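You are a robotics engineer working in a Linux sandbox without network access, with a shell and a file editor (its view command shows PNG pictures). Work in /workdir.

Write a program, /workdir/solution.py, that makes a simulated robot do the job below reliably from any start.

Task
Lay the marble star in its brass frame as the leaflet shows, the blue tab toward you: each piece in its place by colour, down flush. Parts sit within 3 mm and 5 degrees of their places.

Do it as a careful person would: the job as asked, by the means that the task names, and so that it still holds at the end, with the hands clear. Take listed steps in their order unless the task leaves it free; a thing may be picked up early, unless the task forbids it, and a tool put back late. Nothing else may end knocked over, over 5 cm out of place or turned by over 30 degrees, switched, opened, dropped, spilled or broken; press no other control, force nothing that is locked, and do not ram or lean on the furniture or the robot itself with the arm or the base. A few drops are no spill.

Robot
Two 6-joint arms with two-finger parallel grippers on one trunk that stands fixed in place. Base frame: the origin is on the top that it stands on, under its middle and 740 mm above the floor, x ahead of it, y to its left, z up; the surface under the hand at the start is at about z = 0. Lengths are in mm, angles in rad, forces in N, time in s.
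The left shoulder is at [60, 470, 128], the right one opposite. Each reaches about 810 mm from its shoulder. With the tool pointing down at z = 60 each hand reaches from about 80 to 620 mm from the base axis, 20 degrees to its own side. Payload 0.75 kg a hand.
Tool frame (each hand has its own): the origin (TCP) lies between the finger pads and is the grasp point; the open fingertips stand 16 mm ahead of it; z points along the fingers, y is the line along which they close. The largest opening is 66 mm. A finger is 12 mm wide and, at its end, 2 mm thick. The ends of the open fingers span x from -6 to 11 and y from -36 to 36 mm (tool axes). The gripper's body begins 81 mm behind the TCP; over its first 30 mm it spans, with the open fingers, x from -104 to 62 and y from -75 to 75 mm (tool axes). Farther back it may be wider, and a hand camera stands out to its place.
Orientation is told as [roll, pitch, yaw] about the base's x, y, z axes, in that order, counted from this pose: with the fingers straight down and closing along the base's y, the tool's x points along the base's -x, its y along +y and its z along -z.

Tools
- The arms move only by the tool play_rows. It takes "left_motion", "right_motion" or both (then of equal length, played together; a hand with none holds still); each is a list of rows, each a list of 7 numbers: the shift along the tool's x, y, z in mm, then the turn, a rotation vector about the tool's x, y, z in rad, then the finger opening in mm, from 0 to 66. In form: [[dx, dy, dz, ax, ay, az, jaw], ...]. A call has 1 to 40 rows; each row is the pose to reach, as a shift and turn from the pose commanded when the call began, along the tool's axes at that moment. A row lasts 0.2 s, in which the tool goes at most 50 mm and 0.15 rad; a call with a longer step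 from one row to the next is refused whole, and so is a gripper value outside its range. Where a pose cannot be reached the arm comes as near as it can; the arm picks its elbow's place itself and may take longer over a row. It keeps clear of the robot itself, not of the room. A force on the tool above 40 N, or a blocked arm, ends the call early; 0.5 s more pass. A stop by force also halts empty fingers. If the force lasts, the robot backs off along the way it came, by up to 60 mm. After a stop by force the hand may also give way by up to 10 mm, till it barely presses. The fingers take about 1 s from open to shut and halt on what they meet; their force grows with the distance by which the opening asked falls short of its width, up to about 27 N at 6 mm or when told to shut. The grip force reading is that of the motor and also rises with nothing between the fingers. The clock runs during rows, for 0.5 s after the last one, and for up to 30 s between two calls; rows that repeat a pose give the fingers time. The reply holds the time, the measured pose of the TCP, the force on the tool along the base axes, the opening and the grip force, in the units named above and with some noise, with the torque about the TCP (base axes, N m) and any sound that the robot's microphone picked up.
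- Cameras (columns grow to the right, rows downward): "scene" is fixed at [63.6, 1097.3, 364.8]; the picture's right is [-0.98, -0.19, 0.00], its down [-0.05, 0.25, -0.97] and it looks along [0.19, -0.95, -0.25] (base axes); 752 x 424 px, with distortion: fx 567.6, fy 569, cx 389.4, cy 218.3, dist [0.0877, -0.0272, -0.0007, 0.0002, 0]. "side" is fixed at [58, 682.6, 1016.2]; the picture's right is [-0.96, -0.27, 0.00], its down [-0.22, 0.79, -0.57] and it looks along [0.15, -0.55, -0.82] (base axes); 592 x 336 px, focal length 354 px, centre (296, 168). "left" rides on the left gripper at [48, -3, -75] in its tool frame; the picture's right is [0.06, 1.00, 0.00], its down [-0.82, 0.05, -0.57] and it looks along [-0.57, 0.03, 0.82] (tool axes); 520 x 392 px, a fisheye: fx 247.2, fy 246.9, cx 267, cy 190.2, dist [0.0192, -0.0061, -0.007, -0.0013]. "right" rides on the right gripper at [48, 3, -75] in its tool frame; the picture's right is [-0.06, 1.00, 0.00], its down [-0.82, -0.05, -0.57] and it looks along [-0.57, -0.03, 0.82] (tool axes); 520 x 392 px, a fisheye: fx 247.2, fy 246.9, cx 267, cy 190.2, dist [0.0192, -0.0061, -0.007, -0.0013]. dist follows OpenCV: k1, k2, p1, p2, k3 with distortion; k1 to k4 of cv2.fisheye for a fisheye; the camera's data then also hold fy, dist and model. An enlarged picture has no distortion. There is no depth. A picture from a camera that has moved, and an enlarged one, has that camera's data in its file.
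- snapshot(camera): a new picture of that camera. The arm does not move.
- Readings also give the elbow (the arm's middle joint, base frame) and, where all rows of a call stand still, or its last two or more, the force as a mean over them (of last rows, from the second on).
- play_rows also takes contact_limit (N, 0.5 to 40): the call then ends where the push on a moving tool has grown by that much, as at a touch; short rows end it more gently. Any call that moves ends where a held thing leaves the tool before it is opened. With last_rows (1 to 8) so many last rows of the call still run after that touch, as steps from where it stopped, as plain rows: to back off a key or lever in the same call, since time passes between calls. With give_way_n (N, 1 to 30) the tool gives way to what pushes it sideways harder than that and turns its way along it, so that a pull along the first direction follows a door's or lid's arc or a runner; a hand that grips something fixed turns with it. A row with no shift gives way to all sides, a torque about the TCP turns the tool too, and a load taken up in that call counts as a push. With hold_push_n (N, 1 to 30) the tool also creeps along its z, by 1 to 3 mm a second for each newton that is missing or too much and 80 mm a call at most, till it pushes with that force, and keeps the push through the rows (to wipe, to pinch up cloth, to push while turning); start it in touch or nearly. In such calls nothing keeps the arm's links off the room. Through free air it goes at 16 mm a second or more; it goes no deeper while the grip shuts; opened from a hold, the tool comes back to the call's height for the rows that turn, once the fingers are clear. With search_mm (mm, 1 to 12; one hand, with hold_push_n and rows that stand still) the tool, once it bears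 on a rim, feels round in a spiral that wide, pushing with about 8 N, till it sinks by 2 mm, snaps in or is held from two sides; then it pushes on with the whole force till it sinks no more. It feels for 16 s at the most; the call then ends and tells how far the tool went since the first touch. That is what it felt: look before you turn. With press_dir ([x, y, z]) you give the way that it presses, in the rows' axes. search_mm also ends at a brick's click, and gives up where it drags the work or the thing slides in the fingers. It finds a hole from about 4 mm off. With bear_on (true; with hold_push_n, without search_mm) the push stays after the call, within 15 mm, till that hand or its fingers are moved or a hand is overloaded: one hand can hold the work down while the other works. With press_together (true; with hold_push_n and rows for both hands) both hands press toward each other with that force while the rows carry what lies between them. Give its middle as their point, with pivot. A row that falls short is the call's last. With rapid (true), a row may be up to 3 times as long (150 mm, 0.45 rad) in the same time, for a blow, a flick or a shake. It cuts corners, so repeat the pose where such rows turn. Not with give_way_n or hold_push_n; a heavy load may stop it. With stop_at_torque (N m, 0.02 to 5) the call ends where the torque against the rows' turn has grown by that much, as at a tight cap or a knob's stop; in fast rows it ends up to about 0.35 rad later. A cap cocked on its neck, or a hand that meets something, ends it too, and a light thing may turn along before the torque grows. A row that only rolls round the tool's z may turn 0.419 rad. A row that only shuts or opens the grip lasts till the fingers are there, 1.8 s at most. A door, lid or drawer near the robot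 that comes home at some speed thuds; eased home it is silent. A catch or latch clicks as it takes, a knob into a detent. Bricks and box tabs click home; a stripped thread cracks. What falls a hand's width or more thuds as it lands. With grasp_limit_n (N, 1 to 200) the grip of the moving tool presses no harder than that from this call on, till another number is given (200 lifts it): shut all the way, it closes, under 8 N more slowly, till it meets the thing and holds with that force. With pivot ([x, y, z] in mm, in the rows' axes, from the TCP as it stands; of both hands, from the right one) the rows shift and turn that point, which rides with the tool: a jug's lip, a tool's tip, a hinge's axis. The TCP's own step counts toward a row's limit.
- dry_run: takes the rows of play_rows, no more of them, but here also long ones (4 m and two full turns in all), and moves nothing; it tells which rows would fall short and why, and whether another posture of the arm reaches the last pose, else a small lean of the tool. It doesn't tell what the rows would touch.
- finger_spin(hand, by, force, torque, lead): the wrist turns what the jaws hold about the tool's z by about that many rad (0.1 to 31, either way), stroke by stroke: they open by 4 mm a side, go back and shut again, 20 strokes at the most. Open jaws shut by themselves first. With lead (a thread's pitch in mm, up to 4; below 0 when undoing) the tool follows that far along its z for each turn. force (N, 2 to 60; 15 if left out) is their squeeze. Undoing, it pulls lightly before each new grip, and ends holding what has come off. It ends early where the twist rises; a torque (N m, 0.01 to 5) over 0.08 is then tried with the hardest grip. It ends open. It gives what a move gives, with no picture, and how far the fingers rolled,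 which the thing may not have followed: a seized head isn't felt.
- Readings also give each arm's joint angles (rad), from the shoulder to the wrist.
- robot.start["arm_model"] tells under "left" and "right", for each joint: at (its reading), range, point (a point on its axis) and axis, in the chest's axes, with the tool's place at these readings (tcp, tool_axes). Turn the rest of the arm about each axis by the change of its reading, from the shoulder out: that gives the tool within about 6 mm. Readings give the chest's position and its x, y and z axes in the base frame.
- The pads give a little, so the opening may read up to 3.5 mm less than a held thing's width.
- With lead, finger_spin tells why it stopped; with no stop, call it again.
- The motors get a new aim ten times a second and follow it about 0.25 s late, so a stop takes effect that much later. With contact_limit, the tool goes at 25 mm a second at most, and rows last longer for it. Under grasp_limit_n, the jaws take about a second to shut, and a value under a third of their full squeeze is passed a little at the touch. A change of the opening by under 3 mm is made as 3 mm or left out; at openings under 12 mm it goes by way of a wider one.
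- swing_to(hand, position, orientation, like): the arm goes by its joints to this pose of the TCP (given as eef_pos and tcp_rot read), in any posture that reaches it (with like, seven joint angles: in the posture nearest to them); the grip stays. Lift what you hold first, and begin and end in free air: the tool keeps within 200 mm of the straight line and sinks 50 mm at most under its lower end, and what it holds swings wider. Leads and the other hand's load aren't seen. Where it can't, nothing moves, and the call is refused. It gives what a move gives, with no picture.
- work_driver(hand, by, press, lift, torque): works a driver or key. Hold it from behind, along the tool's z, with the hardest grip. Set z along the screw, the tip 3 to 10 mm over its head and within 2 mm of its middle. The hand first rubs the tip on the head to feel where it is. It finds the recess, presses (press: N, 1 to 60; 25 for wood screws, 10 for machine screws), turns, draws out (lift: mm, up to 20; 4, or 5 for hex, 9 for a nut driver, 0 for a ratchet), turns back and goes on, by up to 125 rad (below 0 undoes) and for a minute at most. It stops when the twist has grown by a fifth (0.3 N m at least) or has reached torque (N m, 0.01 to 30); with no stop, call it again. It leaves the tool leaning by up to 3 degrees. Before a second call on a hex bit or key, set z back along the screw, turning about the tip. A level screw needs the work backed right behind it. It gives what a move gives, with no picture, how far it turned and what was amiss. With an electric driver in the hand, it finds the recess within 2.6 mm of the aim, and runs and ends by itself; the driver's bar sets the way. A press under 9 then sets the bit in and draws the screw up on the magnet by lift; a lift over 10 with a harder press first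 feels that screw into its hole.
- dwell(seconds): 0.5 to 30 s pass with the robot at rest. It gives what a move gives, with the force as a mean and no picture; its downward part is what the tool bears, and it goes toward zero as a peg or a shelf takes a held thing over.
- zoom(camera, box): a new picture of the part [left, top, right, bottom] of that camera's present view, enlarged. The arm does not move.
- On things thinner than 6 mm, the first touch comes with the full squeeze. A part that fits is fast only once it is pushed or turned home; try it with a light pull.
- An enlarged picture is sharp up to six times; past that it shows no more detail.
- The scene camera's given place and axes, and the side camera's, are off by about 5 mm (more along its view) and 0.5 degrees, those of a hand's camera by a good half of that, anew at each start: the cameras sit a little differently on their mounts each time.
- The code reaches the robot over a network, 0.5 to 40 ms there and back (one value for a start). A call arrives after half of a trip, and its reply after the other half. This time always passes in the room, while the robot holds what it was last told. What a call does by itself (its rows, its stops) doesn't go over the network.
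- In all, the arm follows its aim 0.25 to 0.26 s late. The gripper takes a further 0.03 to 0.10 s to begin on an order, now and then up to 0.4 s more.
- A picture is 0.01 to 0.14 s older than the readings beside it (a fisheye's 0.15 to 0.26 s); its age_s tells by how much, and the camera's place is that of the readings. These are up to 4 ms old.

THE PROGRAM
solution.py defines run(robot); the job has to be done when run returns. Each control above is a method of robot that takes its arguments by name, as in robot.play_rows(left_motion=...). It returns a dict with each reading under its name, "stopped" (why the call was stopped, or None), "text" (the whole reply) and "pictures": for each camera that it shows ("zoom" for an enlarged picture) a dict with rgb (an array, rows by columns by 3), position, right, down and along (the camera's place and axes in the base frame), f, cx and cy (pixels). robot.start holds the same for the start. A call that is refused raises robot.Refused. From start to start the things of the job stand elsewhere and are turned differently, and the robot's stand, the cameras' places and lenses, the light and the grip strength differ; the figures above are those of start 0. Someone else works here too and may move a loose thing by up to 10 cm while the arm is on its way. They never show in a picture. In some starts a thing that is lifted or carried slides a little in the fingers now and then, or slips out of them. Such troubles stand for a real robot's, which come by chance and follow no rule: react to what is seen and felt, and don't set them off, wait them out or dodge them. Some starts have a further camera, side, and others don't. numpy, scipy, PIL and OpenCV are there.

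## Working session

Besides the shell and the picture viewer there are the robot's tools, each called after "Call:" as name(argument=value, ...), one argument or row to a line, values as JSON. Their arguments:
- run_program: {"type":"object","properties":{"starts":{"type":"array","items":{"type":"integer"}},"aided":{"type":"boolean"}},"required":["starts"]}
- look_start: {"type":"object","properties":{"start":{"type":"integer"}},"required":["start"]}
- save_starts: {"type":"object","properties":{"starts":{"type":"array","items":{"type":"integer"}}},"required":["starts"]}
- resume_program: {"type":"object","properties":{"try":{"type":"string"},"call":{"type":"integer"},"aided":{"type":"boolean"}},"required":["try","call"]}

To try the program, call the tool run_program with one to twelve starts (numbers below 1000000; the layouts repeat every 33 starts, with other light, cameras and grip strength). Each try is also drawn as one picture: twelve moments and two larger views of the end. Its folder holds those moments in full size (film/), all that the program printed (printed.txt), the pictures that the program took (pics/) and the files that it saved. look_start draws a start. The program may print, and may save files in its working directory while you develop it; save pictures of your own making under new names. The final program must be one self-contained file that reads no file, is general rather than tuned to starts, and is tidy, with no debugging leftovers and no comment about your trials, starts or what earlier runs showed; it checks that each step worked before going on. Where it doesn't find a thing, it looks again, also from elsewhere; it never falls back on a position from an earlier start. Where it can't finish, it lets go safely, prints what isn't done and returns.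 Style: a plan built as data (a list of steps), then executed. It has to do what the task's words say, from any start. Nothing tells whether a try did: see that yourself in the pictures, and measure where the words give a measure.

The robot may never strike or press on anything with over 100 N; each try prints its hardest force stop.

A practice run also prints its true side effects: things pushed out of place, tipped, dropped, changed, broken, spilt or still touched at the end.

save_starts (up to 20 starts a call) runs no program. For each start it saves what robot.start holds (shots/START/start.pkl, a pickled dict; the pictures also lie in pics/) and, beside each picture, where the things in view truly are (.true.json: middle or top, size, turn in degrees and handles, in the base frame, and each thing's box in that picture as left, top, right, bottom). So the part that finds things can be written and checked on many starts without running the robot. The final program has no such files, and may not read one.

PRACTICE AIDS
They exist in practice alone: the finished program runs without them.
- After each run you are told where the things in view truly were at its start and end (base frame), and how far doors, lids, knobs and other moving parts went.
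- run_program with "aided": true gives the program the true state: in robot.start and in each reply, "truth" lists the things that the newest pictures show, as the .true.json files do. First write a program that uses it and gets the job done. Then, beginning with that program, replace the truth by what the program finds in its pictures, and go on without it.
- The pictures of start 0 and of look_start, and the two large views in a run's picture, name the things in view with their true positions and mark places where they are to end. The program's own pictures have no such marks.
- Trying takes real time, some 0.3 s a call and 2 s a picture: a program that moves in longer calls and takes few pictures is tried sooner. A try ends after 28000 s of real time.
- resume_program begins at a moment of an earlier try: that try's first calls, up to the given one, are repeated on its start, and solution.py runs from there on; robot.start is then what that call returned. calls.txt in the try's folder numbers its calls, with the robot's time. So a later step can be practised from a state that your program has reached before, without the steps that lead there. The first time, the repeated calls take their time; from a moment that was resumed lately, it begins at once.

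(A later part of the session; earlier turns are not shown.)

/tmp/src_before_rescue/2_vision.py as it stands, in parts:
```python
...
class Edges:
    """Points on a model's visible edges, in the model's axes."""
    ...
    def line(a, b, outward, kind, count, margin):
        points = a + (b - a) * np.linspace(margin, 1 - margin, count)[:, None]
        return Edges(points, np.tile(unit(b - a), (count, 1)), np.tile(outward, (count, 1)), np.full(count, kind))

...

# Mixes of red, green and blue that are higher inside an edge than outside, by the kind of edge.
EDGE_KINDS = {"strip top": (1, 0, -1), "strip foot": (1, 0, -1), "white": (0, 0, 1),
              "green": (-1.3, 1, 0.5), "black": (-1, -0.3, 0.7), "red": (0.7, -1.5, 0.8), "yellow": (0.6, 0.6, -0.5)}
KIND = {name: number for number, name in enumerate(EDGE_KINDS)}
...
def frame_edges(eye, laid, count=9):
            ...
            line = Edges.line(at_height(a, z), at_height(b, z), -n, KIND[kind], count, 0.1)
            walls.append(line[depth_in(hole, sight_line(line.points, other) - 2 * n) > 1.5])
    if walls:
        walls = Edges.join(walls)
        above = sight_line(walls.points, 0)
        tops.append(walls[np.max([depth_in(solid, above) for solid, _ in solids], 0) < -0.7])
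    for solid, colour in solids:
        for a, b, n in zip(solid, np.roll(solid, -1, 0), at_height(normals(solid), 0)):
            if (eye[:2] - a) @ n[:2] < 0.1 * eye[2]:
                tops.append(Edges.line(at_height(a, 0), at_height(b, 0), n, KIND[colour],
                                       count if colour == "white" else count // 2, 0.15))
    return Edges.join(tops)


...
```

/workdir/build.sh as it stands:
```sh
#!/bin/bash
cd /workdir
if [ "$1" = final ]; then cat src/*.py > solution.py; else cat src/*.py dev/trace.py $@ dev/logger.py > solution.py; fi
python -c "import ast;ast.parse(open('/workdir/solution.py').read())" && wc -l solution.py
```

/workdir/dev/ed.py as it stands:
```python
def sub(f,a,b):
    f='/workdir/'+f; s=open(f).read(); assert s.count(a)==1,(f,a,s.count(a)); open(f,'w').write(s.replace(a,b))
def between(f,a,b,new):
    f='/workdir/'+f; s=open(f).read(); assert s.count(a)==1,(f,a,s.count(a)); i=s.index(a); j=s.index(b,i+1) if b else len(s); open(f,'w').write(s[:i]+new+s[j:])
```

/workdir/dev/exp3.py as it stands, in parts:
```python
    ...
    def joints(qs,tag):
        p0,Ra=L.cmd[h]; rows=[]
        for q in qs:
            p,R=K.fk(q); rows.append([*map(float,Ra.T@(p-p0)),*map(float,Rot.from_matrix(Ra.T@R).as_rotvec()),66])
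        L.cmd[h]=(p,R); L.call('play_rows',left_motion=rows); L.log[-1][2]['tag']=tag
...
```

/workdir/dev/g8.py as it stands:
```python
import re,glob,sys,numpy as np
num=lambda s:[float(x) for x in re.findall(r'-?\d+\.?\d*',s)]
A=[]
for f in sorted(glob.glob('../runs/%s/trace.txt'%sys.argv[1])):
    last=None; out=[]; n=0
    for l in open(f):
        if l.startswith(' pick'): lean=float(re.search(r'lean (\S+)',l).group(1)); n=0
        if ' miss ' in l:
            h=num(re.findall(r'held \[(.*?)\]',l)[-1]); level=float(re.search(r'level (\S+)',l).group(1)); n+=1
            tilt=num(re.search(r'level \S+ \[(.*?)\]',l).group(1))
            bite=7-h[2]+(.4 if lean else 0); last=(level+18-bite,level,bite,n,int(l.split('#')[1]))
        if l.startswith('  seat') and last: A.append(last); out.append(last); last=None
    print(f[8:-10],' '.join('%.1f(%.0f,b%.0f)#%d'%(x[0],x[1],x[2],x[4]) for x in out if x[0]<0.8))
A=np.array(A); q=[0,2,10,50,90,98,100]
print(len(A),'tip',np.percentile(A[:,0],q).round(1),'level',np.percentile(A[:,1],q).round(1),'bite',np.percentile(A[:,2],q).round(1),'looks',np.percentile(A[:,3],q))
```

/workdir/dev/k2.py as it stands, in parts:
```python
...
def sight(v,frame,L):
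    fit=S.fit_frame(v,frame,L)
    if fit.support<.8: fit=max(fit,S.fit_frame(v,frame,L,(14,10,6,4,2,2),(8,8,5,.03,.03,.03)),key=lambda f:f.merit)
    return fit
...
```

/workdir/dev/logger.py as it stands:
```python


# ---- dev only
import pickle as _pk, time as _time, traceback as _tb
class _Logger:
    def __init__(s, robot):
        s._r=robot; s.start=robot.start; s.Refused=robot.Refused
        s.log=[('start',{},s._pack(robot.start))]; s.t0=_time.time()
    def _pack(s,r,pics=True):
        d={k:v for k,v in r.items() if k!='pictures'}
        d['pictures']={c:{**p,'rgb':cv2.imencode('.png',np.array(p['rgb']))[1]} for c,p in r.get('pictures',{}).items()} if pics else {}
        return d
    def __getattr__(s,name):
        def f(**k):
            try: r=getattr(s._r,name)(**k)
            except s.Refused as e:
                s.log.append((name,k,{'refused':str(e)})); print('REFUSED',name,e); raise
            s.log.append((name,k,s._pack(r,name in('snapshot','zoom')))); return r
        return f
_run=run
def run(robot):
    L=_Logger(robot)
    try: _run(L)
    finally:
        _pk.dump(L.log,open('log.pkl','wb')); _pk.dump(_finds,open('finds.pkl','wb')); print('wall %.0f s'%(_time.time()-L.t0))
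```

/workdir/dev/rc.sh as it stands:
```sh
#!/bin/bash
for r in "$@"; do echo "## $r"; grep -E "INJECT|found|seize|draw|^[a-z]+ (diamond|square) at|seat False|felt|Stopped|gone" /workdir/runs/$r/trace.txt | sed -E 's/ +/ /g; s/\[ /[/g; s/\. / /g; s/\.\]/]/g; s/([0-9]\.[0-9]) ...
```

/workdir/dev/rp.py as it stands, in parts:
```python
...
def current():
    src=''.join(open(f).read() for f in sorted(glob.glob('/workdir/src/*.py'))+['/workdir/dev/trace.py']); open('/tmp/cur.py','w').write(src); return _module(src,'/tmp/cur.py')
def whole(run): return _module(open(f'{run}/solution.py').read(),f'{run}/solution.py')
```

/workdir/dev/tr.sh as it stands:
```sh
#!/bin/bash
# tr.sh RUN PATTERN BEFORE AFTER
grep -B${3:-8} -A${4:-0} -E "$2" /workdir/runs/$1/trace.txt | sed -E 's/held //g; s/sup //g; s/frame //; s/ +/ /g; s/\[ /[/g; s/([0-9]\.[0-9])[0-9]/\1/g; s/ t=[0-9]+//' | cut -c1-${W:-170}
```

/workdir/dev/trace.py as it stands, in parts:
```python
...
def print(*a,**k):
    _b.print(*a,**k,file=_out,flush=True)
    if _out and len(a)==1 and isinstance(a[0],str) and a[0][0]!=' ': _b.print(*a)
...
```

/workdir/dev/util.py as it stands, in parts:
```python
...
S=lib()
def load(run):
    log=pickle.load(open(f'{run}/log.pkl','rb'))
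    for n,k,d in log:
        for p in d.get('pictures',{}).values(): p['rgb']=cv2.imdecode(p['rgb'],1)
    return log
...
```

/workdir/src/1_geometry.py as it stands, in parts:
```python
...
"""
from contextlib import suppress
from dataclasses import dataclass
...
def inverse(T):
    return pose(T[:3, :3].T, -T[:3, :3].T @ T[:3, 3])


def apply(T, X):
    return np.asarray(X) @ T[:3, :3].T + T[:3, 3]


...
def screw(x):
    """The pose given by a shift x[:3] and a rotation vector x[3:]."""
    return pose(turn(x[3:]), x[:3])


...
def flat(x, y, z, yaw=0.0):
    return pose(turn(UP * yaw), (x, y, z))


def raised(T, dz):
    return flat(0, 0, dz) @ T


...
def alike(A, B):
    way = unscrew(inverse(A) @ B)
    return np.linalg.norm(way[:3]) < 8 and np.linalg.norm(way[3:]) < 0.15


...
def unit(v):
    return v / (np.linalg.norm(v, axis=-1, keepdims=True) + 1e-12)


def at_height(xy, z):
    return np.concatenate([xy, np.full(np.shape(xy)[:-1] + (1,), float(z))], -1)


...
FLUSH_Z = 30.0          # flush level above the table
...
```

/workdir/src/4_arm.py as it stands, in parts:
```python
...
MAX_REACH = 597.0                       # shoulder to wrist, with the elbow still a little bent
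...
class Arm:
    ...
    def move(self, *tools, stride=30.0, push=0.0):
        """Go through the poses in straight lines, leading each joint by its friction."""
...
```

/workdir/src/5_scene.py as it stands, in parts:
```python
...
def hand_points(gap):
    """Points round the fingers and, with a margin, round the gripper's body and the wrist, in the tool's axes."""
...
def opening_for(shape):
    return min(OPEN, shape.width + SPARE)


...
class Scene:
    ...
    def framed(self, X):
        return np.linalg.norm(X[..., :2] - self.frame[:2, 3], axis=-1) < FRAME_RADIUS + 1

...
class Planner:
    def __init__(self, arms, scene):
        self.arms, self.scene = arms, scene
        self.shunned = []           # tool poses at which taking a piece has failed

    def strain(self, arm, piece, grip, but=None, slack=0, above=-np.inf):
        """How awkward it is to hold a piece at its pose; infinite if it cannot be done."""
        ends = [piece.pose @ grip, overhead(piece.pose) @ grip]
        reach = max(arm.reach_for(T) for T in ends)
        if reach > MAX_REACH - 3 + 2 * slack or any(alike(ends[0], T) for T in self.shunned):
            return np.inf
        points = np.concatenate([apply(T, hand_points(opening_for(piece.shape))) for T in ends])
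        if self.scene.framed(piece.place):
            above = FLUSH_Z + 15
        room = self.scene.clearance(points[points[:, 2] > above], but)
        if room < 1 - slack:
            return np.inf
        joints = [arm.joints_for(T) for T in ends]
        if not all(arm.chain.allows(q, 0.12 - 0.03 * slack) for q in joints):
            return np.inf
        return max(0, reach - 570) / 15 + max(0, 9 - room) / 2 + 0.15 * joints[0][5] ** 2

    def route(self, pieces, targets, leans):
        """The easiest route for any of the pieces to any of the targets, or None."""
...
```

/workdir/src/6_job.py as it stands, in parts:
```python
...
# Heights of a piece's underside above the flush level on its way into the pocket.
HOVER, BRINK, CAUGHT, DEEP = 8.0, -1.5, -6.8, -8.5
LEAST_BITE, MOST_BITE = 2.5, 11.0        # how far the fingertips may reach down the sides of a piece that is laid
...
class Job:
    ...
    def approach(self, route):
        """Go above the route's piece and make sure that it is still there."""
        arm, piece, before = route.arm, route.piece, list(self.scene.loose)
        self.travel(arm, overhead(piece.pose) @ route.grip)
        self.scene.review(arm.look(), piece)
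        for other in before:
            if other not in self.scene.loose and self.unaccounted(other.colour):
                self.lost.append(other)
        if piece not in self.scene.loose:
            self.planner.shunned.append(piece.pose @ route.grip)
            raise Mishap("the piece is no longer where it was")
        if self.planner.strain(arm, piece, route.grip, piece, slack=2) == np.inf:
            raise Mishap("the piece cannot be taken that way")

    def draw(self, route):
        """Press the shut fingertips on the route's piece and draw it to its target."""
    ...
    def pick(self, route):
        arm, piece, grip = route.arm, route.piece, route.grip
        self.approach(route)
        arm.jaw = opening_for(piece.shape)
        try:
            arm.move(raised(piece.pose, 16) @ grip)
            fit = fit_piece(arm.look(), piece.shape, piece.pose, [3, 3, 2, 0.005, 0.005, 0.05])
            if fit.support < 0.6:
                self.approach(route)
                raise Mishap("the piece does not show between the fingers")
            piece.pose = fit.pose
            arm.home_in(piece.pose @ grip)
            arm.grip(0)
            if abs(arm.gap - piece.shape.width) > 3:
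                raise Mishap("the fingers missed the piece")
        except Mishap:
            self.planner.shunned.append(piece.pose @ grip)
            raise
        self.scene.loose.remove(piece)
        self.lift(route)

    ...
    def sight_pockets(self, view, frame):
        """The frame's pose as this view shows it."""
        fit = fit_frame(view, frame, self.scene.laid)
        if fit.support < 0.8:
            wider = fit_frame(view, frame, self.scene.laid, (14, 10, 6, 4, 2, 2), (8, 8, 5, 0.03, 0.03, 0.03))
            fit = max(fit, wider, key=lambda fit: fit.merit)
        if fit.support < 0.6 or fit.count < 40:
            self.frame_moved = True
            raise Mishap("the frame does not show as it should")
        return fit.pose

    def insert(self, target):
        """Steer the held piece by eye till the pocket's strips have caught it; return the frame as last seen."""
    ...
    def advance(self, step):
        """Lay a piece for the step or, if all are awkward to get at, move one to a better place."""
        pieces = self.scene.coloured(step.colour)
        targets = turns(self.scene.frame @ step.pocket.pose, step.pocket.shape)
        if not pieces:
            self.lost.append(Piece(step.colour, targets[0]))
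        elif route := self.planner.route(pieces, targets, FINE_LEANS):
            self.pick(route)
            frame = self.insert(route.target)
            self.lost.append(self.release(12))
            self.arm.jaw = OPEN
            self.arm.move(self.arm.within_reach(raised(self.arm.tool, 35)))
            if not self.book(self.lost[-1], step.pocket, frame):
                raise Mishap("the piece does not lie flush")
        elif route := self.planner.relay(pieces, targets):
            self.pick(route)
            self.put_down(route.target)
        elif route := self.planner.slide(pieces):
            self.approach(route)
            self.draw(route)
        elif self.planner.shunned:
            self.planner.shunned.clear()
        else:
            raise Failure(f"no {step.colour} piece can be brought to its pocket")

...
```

View /workdir/view/z.png

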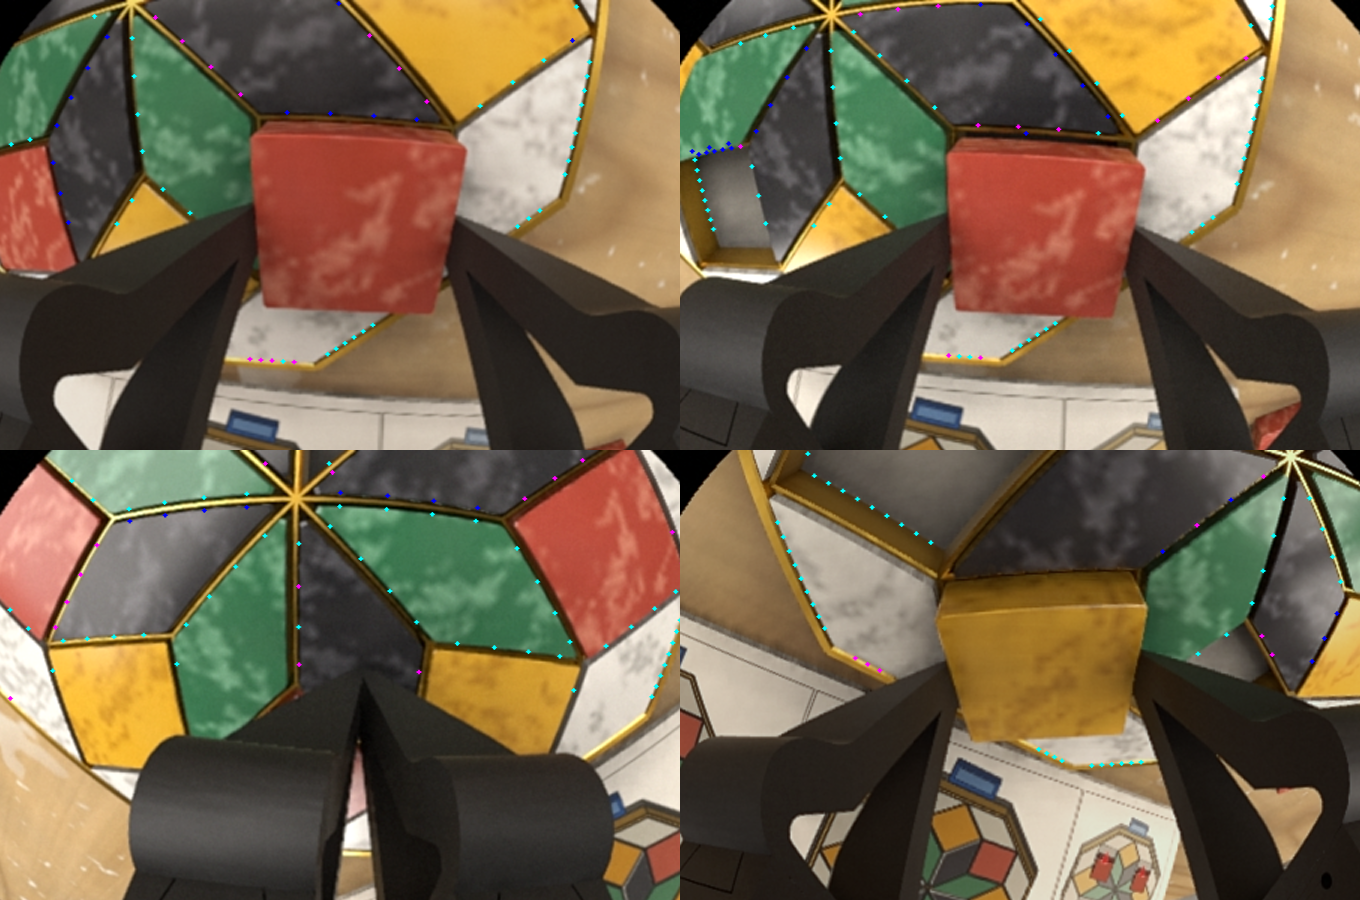

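```bash
cd /workdir/dev && cat > k3.py <<'EOF'
from k2 import *
H=[k for k in K if len(k['laid'])>=6]
rng=np.random.default_rng(0); out=[]
for k in H:
    fit=sight(k['v'],k['frame'],k['L'])
    g=k['frame']@S.screw(rng.normal(0,1,6)*[1.5,1.5,1.5,.004,.004,.004]); f2=sight(k['v'],g,k['L'])
    bad=sight(k['v'],k['frame']@S.flat(*(S.unit(rng.normal(size=2))*rng.uniform(18,40)),0,rng.normal(0,.1)),k['L'])
    p=k['v'].camera[:3,3]*[1,1,0]+[0,0,30]; d=lambda a,b:np.linalg.norm(S.apply(a@S.inverse(b),p)-p)
    out.append((fit.support,fit.count,d(fit.pose,f2.pose),bad.support if d(bad.pose,fit.pose)>4 else 0))
A=np.array(out); print(len(A)); print(np.percentile(A,[0,2,10,50,90,98,100],axis=0).T)
EOF
python k3.py; cat > /tmp/e4.py <<'EOF'
import sys; sys.path.insert(0,'/workdir/dev')
from ed import *
f='src/2_vision.py'
sub(f,'''"black": (-1, -0.3, 0.7), ''','')
sub(f,'''            if (eye[:2] - a) @ n[:2] < 0.1 * eye[2]:
                tops.append(Edges.line(at_height(a, 0), at_height(b, 0), n, KIND[colour],
                                       count if colour == "white" else count // 2, 0.15))
''','''            if colour in KIND and (eye[:2] - a) @ n[:2] < 0.1 * eye[2]:
                tops.append(Edges.line(at_height(a, 0), at_height(b, 0), n, KIND[colour], count, 0.15))
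''')
sub(f,'''# Mixes of red, green and blue that are higher inside an edge than outside, by the kind of edge.
''','''# Mixes of red, green and blue that are higher inside an edge than outside, by the kind of edge.
# Black marble does not stand out from the joints.
''')
EOF
python /tmp/e4.py; python k3.py
```

```text
299
[[  0.59   0.68   0.78   0.9    0.96   0.97   0.99]
 [ 36.    38.96  58.   141.   210.2  270.04 338.  ]
 [  0.     0.     0.     0.01   0.04   0.23   1.9 ]
 [  0.     0.09   0.12   0.19   0.29   0.36   0.52]]
299
[[  0.75   0.81   0.88   0.95   0.99   1.     1.  ]
 [ 45.    52.96  76.   168.   277.2  299.12 361.  ]
 [  0.     0.     0.     0.01   0.03   0.07   2.1 ]
 [  0.     0.07   0.11   0.18   0.28   0.39   0.57]]
```

```bash
cd /workdir && cat > /tmp/e5.py <<'EOF'
import sys; sys.path.insert(0,'/workdir/dev')
from ed import *
f='src/5_scene.py'
sub('src/1_geometry.py','from contextlib import suppress','from contextlib import contextmanager, suppress')
sub(f,'''        self.shunned = []           # tool poses at which taking a piece has failed
''','''        self.shunned = []           # tool poses at which taking or laying a piece has failed

    @contextmanager
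    def attempt(self, tool):
        try:
            yield
        except Mishap:
            self.shunned.append(tool)
            raise
''')
sub(f,'''        if reach > MAX_REACH - 3 + 2 * slack or any(alike(ends[0], T) for T in self.shunned):
            return np.inf
        points = np.concatenate([apply(T, hand_points(opening_for(piece.shape))) for T in ends])
        if self.scene.framed(piece.place):
            above = FLUSH_Z + 15
''','''        if reach > MAX_REACH - 3 + 2 * slack:
            return np.inf
        failures = sum(alike(ends[0], T) for T in self.shunned)
        if self.scene.framed(piece.place):
            above = FLUSH_Z + 15
        elif failures > 1:
            return np.inf
        points = np.concatenate([apply(T, hand_points(opening_for(piece.shape))) for T in ends])
''')
sub(f,'''max(0, 9 - room) / 2 + 0.15 * joints[0][5] ** 2''','''max(0, 9 - room) / 2 + 0.15 * joints[0][5] ** 2 + 2 * failures''')
f='src/6_job.py'
sub(f,'''fit.support < 0.6 or fit.count < 40:''','''fit.support < 0.6 or fit.count < 25:''')
sub(f,'''            self.planner.shunned.append(piece.pose @ route.grip)
''','')
between(f,'''        self.approach(route)
        arm.jaw = opening_for(piece.shape)''','''            arm.move(raised(piece.pose, 16) @ grip)''','''        with self.planner.attempt(piece.pose @ grip):
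            self.approach(route)
            arm.jaw = opening_for(piece.shape)
''')
sub(f,'''        except Mishap:
            self.planner.shunned.append(piece.pose @ grip)
            raise
''','')
sub(f,'''            frame = self.insert(route.target)
''','''            with self.planner.attempt(route.target @ route.grip):
                frame = self.insert(route.target)
''')
sub(f,'''            self.approach(route)
            self.draw(route)
''','''            with self.planner.attempt(route.piece.pose @ route.grip):
                self.approach(route)
                self.draw(route)
''')
EOF
python /tmp/e5.py; bash dev/rc.sh 020_start32 020_start21 | cut -c1-900; python - <<'EOF'
import os; os.chdir('/workdir/dev'); os.system("python g8.py '020*'")
EOF
grep -hE "visit|inspect" runs/020_*/trace.txt | tr '\n' ';'
```

```text
## 020_start32
 review: gone [('green', ([484., 510., 6]))] new [('green', ([490., 582., 7]))];: the piece is no longer where it was
INJECT r 53 #77; found green [392 143 31] tilt 10 share 0.8 r 87 err [-4 -0 -6] true z 37 tilt 3 #92; seize left cost -3.7 tip [392.0 143.2 32.8] cant -0.0 tilt 0.0 side #92;: stopped in row 3 (left hand): the held thing left the tool; the commanded pose is now the measured one; found green [401 129 33] tilt 89 share 0.7 r 82 err [-0 0 -3] true z 36 tilt 94 #112; seize left cost -3.7 tip [401.3 128.7 33.0] cant 0.0 tilt 0.0 face #112; seized gap 17.2; found green [213 236 8] level r 210 err [0 -0 -1] true z 9 tilt 180 #134; felt -0.3 1.0/141
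INJECT r 88 #172; found green [311 220 27] tilt 34 share 0.6 r 152 err [1 1 -2] true z 29 tilt 33 #187; seize left cost -3.8 tip [311.2 220.3 25.1] cant -0.0 tilt 0.0 side #187; seized gap 33.7; felt -0.2 0.9/104
INJECT r 33 #236; found green [374 137 34] tilt 7 share 0.7 r 72 err [-0 4 -3] true z 37 tilt 3 #251; seize left cost -3.9 tip [374.2 136.6 33.9] cant 0.0 tilt 0.0 side #251; seized gap 33.0; felt -0.2 0.8/121
INJECT r 70 #296; found green [303 -36 38] tilt 0 share 0.7 r 115 err [3 1 -1] true z 39 tilt 0 #313; seize right cost -4.0 tip [303.0 -36.4 38.0] cant -0.0 tilt 0.0 side #313; seized gap 33.0
INJECT r 65 #355; found black [373 184 38] tilt 0 share 0.6 r 116 err [-1 -2 -1] true z 39 tilt 0 #370; seize left cost -3.9 tip [372.9 183.8 38.1 ] cant 0.0 tilt 0.0 side #370; seized gap 29.6;: stopped in row 1 (left hand): the held thing left the tool; the commanded pose is now the measured one; found black [372 187 39] tilt 3 share 0.5 r 120 err [-1 1 -0] true z 39 tilt 0 #391; seize left cost -3.9 tip [371.5 187.4 38.7] cant 0.0 tilt 0.0 side #391; seized gap 33.0;: stopped in row 1 (left hand): the held thing left the tool; the commanded pose is now the measured one; found black [367 183 38] tilt 1 share 0.3 r 114 err [-1 -1 -1] true z 39 tilt 0 #413; seize left cost -3.9 tip [367.4 183.1 38.1] cant 0.0 tilt 0.0 side #413; seized gap 33.0
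INJECT r 44 #467; found black [273 18 31] tilt 18 share 0.5 r 88 err [1 -1 -3] true z 34 tilt 21 #482; seize left cost -4.0 tip [272.8 18.0 30.8 ] cant -0.0 tilt 0.0 side #482; seized gap 33.5;: stopped in row 5 (right hand): the held thing left the tool; the commanded pose is now the measured one; found black [362 -216 8] level r 288 err [1 0 -1] true z 9 tilt 0 #542
INJECT r 67 #566; found black [231 50 38] tilt 1 share 0.6 r 114 err [1 -1 -1] true z 39 tilt 0 #581; seize left cost -3.9 tip [230.7 49.8 38.2] cant -0.0 tilt 0.0 side #581; seized gap 33.2; felt -0.1 0.9/100
INJECT r 163 #629; found black [280 -137 7] level r 218 err [2 1 -2] true z 9 tilt 0 #644; felt -0.4 0.9/73
INJECT r 89 #700; found yellow [422 140 37] tilt 11 share 0.7 r 105 err [1 1 -2] true z 39 tilt 6 #715; seize left cost -3.7 tip [421.5 140.4 37.2] cant -0.0 tilt 0.0 side #715; seized gap 48.5
INJECT r 93 #760; found yellow [347 -71 28] tilt 42 share 0.7 r 143 err [1 -0 -1] true z 29 tilt 44 #777; seize right cost -3.0 tip [345.9 -71.1 27.0] cant 0.4 tilt 0.4 side #777; seized gap 48.6; found yellow [348 -130 9] level r 201 err [2 0 -0] true z 9 tilt 0 #799
INJECT r 84 #849; found red [289 173 38] tilt 0 share 0.8 r 115 err [-0 -1 -1] true z 39 tilt 0 #864; seize left cost -4.0 tip [288.7 173.3 38.0] cant -0.0 tilt 0.0 side #864; seized gap 48.5
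INJECT r 90 #902; found red [330 188 38] tilt 0 share 0.7 r 117 err [0 1 -1] true z 39 tilt 0 #917; seize left cost -4.0 tip [330.3 187.8 38.0] cant -0.0 tilt 0.0 side #917; seized gap 48.5;: stopped in row 4 (left hand): the held thing left the tool; the commanded pose is now the measured one; found red [325 235 9] level r 165 err [0 -1 -0] true z 9 tilt 0 #939; felt -0.6 0.9/50
INJECT r 91 #975; found red [376 -11 38] tilt 1 share 0.8 r 89 err [1 0 -1] true z 39 tilt 0 #992; seize right cost -3.3 tip [376.3 -11.1 38.3] cant -0.0 tilt 0.3 side #992; seized gap 48.5; felt 4.9 0.7/40; seat False [-0.3 -0.9 4.3 -4.5 -4.1 0.1] 0.5/55 frame 0.7 #1040;: the piece does not lie flush; found red [405 9 27] tilt 10 share 0.7 r 88 err [-1 0 -1] true z 28 tilt 16 #1053; seize right cost -2.3 tip [405.5 -3.2 33.0] cant -0.0 tilt 0.3 side #1053; seized gap 48.5; felt -0.4 0.9/65
INJECT r 85 #1096; found red [279 -43 38] tilt 9 share 0.8 r 131 err [1 0 -1] true z 39 tilt 0 #1113; seize right cost -3.7 tip [278.8 -42.8 38.2] cant -0.1 tilt 0.1 side #1113; seized gap 49.3;
## 020_start21
 INJECT r 44 #70; found green [271 -17 35] tilt 7 share 0.7 r 81 err [3 -1 -3] true z 38 tilt 7 #85; seize left cost -4.0 tip [270.8 -16.8 35.0] cant 0.0 tilt 0.0 side #85; seized gap 33.8; review: gone [('green', ([165., 50., 9]))] new [('green', ([134., 45., 8]))];: the piece is no longer where it was; review: gone [('green', ([134., 45., 8]))] new [('green', ([109., 35., 9]))];: the piece is no longer where it was; felt -0.3 0.8/118
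INJECT r 83 #136; found green [397 97 38] tilt 3 share 0.7 r 138 err [2 2 -1] true z 39 tilt 0 #151; seize left cost -3.9 tip [396.5 97.1 37.9] cant -0.0 tilt 0.0 side #151; seized gap 33.0; found green [423 76 38] tilt 1 share 0.7 r 130 err [3 1 -1] true z 39 tilt 0 #185; seize left cost -4.0 tip [423.0 75.9 38.0] cant -0.0 tilt 0.0 side #185; seized gap 33.0
INJECT r 79 #227; found green [370 97 38] tilt 4 share 0.7 r 131 err [2 1 -1] true z 39 tilt 0 #242; seize left cost -3.8 tip [370.4 96.6 37.9] cant 0.0 tilt 0.0 side #242; seized gap 33.0; felt -0.4 0.9/165
INJECT r 70 #300; found green [238 -31 38] tilt 1 share 0.7 r 112 err [1 1 -1] true z 39 tilt 0 #316; seize right cost -4.0 tip [237.9 -31.2 38.1] cant -0.0 tilt 0.0 side #316; seized gap 33.0
INJECT r 59 #364; found black [364 -126 32] tilt 26 share 0.5 r 95 err [-1 -1 -1] true z 33 tilt 26 #379; seize right cost -2.8 tip [364.3 -126.0 34.9] cant -0.1 tilt 0.1 side #379; seized gap 33.0
INJECT r 63 #419; found black [313 -148 38] tilt 0 share 0.6 r 121 err [-1 0 -1] true z 39 tilt 0 #434; seize right cost -4.0 tip [312.7 -147.5 38.1] cant -0.0 tilt 0.0 side #434; seized gap 33.0;: stopped in row 3 (left hand): the held thing left the tool; the commanded pose is now the measured one; found black [543 256 7] level r 347 err [2 -0 -2] true z 9 tilt 0 #490
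INJECT r 63 #499; found black [405 63 38] tilt 1 share 0.7 r 110 err [0 0 -1] true z 39 tilt 0 #514; seize left cost -3.9 tip [405.0 62.9 38.1] cant 0.0 tilt 0.0 side #514; seized gap 33.3; felt -0.2 0.9/114
INJECT r 90 #563; found black [337 -181 26] tilt 38 share 0.5 r 149 err [-2 2 -1] true z 27 tilt 32 #578; seize right cost -3.6 tip [336.8 -180.9 25.8] cant 0.1 tilt 0.1 side #578; seized gap 33.5
INJECT r 98 #622; found yellow [388 -183 22] tilt 45 share 0.7 r 155 err [-1 -2 -1] true z 23 tilt 46 #637; seize right cost -3.8 tip [387.8 -183.1 22.2] cant -0.0 tilt 0.0 side #637; seized gap 48.6; found yellow [386 -236 8] level r 207 err [-1 -1 -1] true z 9 tilt 0 #659
INJECT r 86 #690; found yellow [412 -121 38] tilt 2 share 0.4 r 108 err [-2 -3 -1] true z 39 tilt 0 #705; seize right cost -3.9 tip [412.2 -121.2 38.1] cant -0.0 tilt 0.0 side #705; seized gap 48.6;: stopped in row 3 (right hand): the held thing left the tool; the commanded pose is now the measured one; found yellow [447 -220 8] level r 211 err [-1 -1 -1] true z 9 tilt 0 #737
INJECT r 75 #852; found red [289 -24 38] tilt 0 share 0.7 r 62 err [1 -0 -1] true z 39 tilt 0 #868; seize left cost -4.0 tip [289.3 -23.6 38.0] cant 0.0 tilt 0.0 side #868; seized gap 48.9;: the arm cannot get there
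INJECT r 95 #931; found red [220 37 28] tilt 45 share 0.6 r 147 err [1 2 -2] true z 30 tilt 49 #946; seize right cost -3.0 tip [220.3 37.4 28.1] cant -0.4 tilt 0.5 side #946; seized gap 48.6;
020_start20 
020_start21 
020_start28 
020_start32 
62 tip [0.9 1.  1.2 2.6 3.9 6.  6.9] level [-11.2 -10.5  -9.3  -7.8  -6.9  -5.8  -5.7] bite [3.4 3.9 6.  7.6 8.6 9.3 9.8] looks [ 3.    3.    3.    4.    5.    8.78 10.  ]
 inspect t=1818 #903; visit black 7 t=1841 #912; visit red 11 t=1846 #915; inspect t=1943 #982; visit yellow 8 t=1966 #991; inspect t=2272 #1146; visit black 7 t=2295 #1155; visit yellow 8 t=2302 #1158; visit red 11 t=2304 #1161;
```

```bash
cd /workdir && W=170 bash dev/tr.sh 020_start32 "does not lie flush" 18 0; W=170 bash dev/tr.sh 020_start21 "cannot get there" 8 4; python - <<'EOF'
import pickle
for r,rng in(('020_start21',range(870,915)),):
    log=pickle.load(open(f'/workdir/runs/{r}/log.pkl','rb'))
    for i in rng:
        n,k,d=log[i]
        if 'reach' in d.get('text',''): print(i,n,d['text'][:400])
EOF
```

```text
 seize right cost -3.3 tip [376.3 -11.1 38.3] cant -0.0 tilt 0.3 side #992
 seized gap 48.5
 put down [375. -130. 18.] tilt 0 #1000
 pick right red [375. -130. 9.] lean 0.3 cost 1.4 to [405.7 8.8 30. ] #1004
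 took: moved [-1.1 3.3 -1.1 -1.0] gap 48.5
 [-1.6 0.0 -0.0 0.0 -0.7 0.3] 0.7/44 n31 [-1.0 0.1 2.2 -0.2 1.0 0.1 ] 0.8/52 n1 | 0.8/102 miss 5.4 level 0.4 [-1.6 1.8 0.2] F [10.3 13.2 -2.7] #1015
 [-1.3 0.1 2.4 -0.0 1.9 0.1] 0.8/49 n1 | 0.8/107 miss 3.5 level 2.0 [-0.8 1.5 0.1] F [1.2 1.4 -4.7] #1017
 [-1.2 0.1 2.5 -0.3 1.9 0.1] 0.8/48 n1 | 0.9/119 miss 3.6 level 4.9 [0.2 0.6 0.0] F [-0.1 0.3 -4. ] #1019
 [-1.4 0.0 2.6 -0.3 2.3 0.2 ] 0.8/48 n1 | 0.9/114 miss 2.0 level 4.7 [-0.2 0.6 -0.1] F [6.2 7.7 -3.2] #1021
 [-1.3 0.1 2.5 -0.2 2.0 0.0] 0.8/50 n1 | 0.8/101 miss 2.1 level -0.9 [0.0 0.1 0.5] F [-6.8 -6.2 -4.5] #1023
 [-1.3 0.1 2.5 -0.1 2.1 0.1] 0.8/48 n1 | 0.9/106 miss 1.5 level 0.1 [0.0 -0.2 -0.2] F [0.2 1.1 -2.2] #1025
 [-1.4 0.1 2.6 -0.3 2.2 0.0] 0.8/52 n1 | 0.9/102 miss 1.6 level 0.8 [0.0 0.2 -0.1] F [-7.4 -11. -2.8] #1027
 [-1.3 0.1 2.3 -0.0 5.8 -0.0] 0.8/50 n1 | 0.9/98 miss 0.8 level -5.3 [-2.7 2.1 0.1] F [2.7 3.7 -5. ] #1029
 [-1.4 -0.0 2.0 -0.0 8.1 -0.1] 0.8/47 n1 | 0.9/89 miss 1.2 level -12.2 [-1.7 1.4 0.1] F [9.9 12. -3. ] #1031
 [-1.3 0.1 2.1 -0.1 8.3 -0.0] 0.9/53 n1 | 0.8/90 miss 0.4 level -5.8 [-0.1 0.1 0.1] F [3.5 4.5 -1.4] #1033
 pressed [-5.7 -1.0 -5.7 0.3 -1.0 0.0] dz 7.6 [1.3 1.6 13.2]
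 felt 4.9 0.7/40
 seat False [-0.3 -0.9 4.3 -4.5 -4.1 0.1] 0.5/55 0.7 #1040
red square at 315 degrees: the piece does not lie flush
 took: moved [-1.3 0.9 0.0 -2.8] gap 48.4
 [-1.5 -0.2 -0.4 0.0 1.1 0.1] 0.9/53 n1 [-1.1 -0.2 -0.6 -0.1 0.7 0.0] 0.9/55 n1 | 0.9/165 miss 1.8 level 10.0 [0.2 -0.4 -0.0] F [3.3 5.7 -0.3] #894
 [-1.2 -0.2 -0.7 -0.2 0.5 -0.0] 0.9/55 n1 | 0.9/141 miss 0.8 level -3.9 [-0.0 0. 0.2] F [7.6 12.7 -2.2] #896
 [-1.1 -0.2 -0.7 -0.0 0.6 0.0] 0.9/56 n1 | 0.9/151 miss 0.3 level -2.0 [-0.3 -0.0 -0.1] F [5.8 9. -1.1] #898
 [-1.1 -0.2 -0.7 -0.2 0.3 0.0] 0.9/54 n1 | 0.9/129 miss 0.2 level -6.9 [0.3 -0.1 0.1] F [2.2 3.8 -2. ] #900
 seat True [0.0 -0.3 0.1 -1.1 0.1 0.3] 0.8/86 0.9 #903
== red square at 135 degrees 11 #903
 pick right red [207.1 -485.6 8.6] lean 0.3 cost 3.0 to [288.0 30.9 30. ] #903
red square at 135 degrees: the arm cannot get there
 pick right red [205.1 -488.0 7.8] lean 0.5 cost 3.3 to [135. 20. 18.] #909
 took: moved [-0.2 -0.1 -0.4 -0.1] gap 48.4
 put down [135. 20. 18.] tilt 0 #917
 pick left red [135. 20. 9.] lean 0.0 cost 0.0 to [288.0 30.9 30. ] #921
908 play_rows t: 1790.1
left_eef_pos: [313.8, 471.2, 281.8]
left_tcp_rot: [-0.042, 0.047, -0.028]
left_ft_force: [-1.4, 0.5, -1.5]
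left_torque: [0.03, -0.15, 0.02]
left_finger_gap: 65.8
left_grip_force: 0.0
left_joint angles: [-0.035, -0.302, 0.0, 1.709, 0.038, 1.784, -0.056]
left_elbow: [26.9, 469.0, 432.1]
right_eef_pos: [209.0, -490.3, 40.8]
right_tcp_rot: [-0.019, 0.297, -0.728]
right_ft_force: [1.7, -0.5, 
```

```bash
cd /workdir && sed -i 's/^HOVER, BRINK, CAUGHT, DEEP = 8.0,/HOVER, BRINK, CAUGHT, DEEP = 10.0,/' src/6_job.py && ./build.sh
```

```text
2039 solution.py
```

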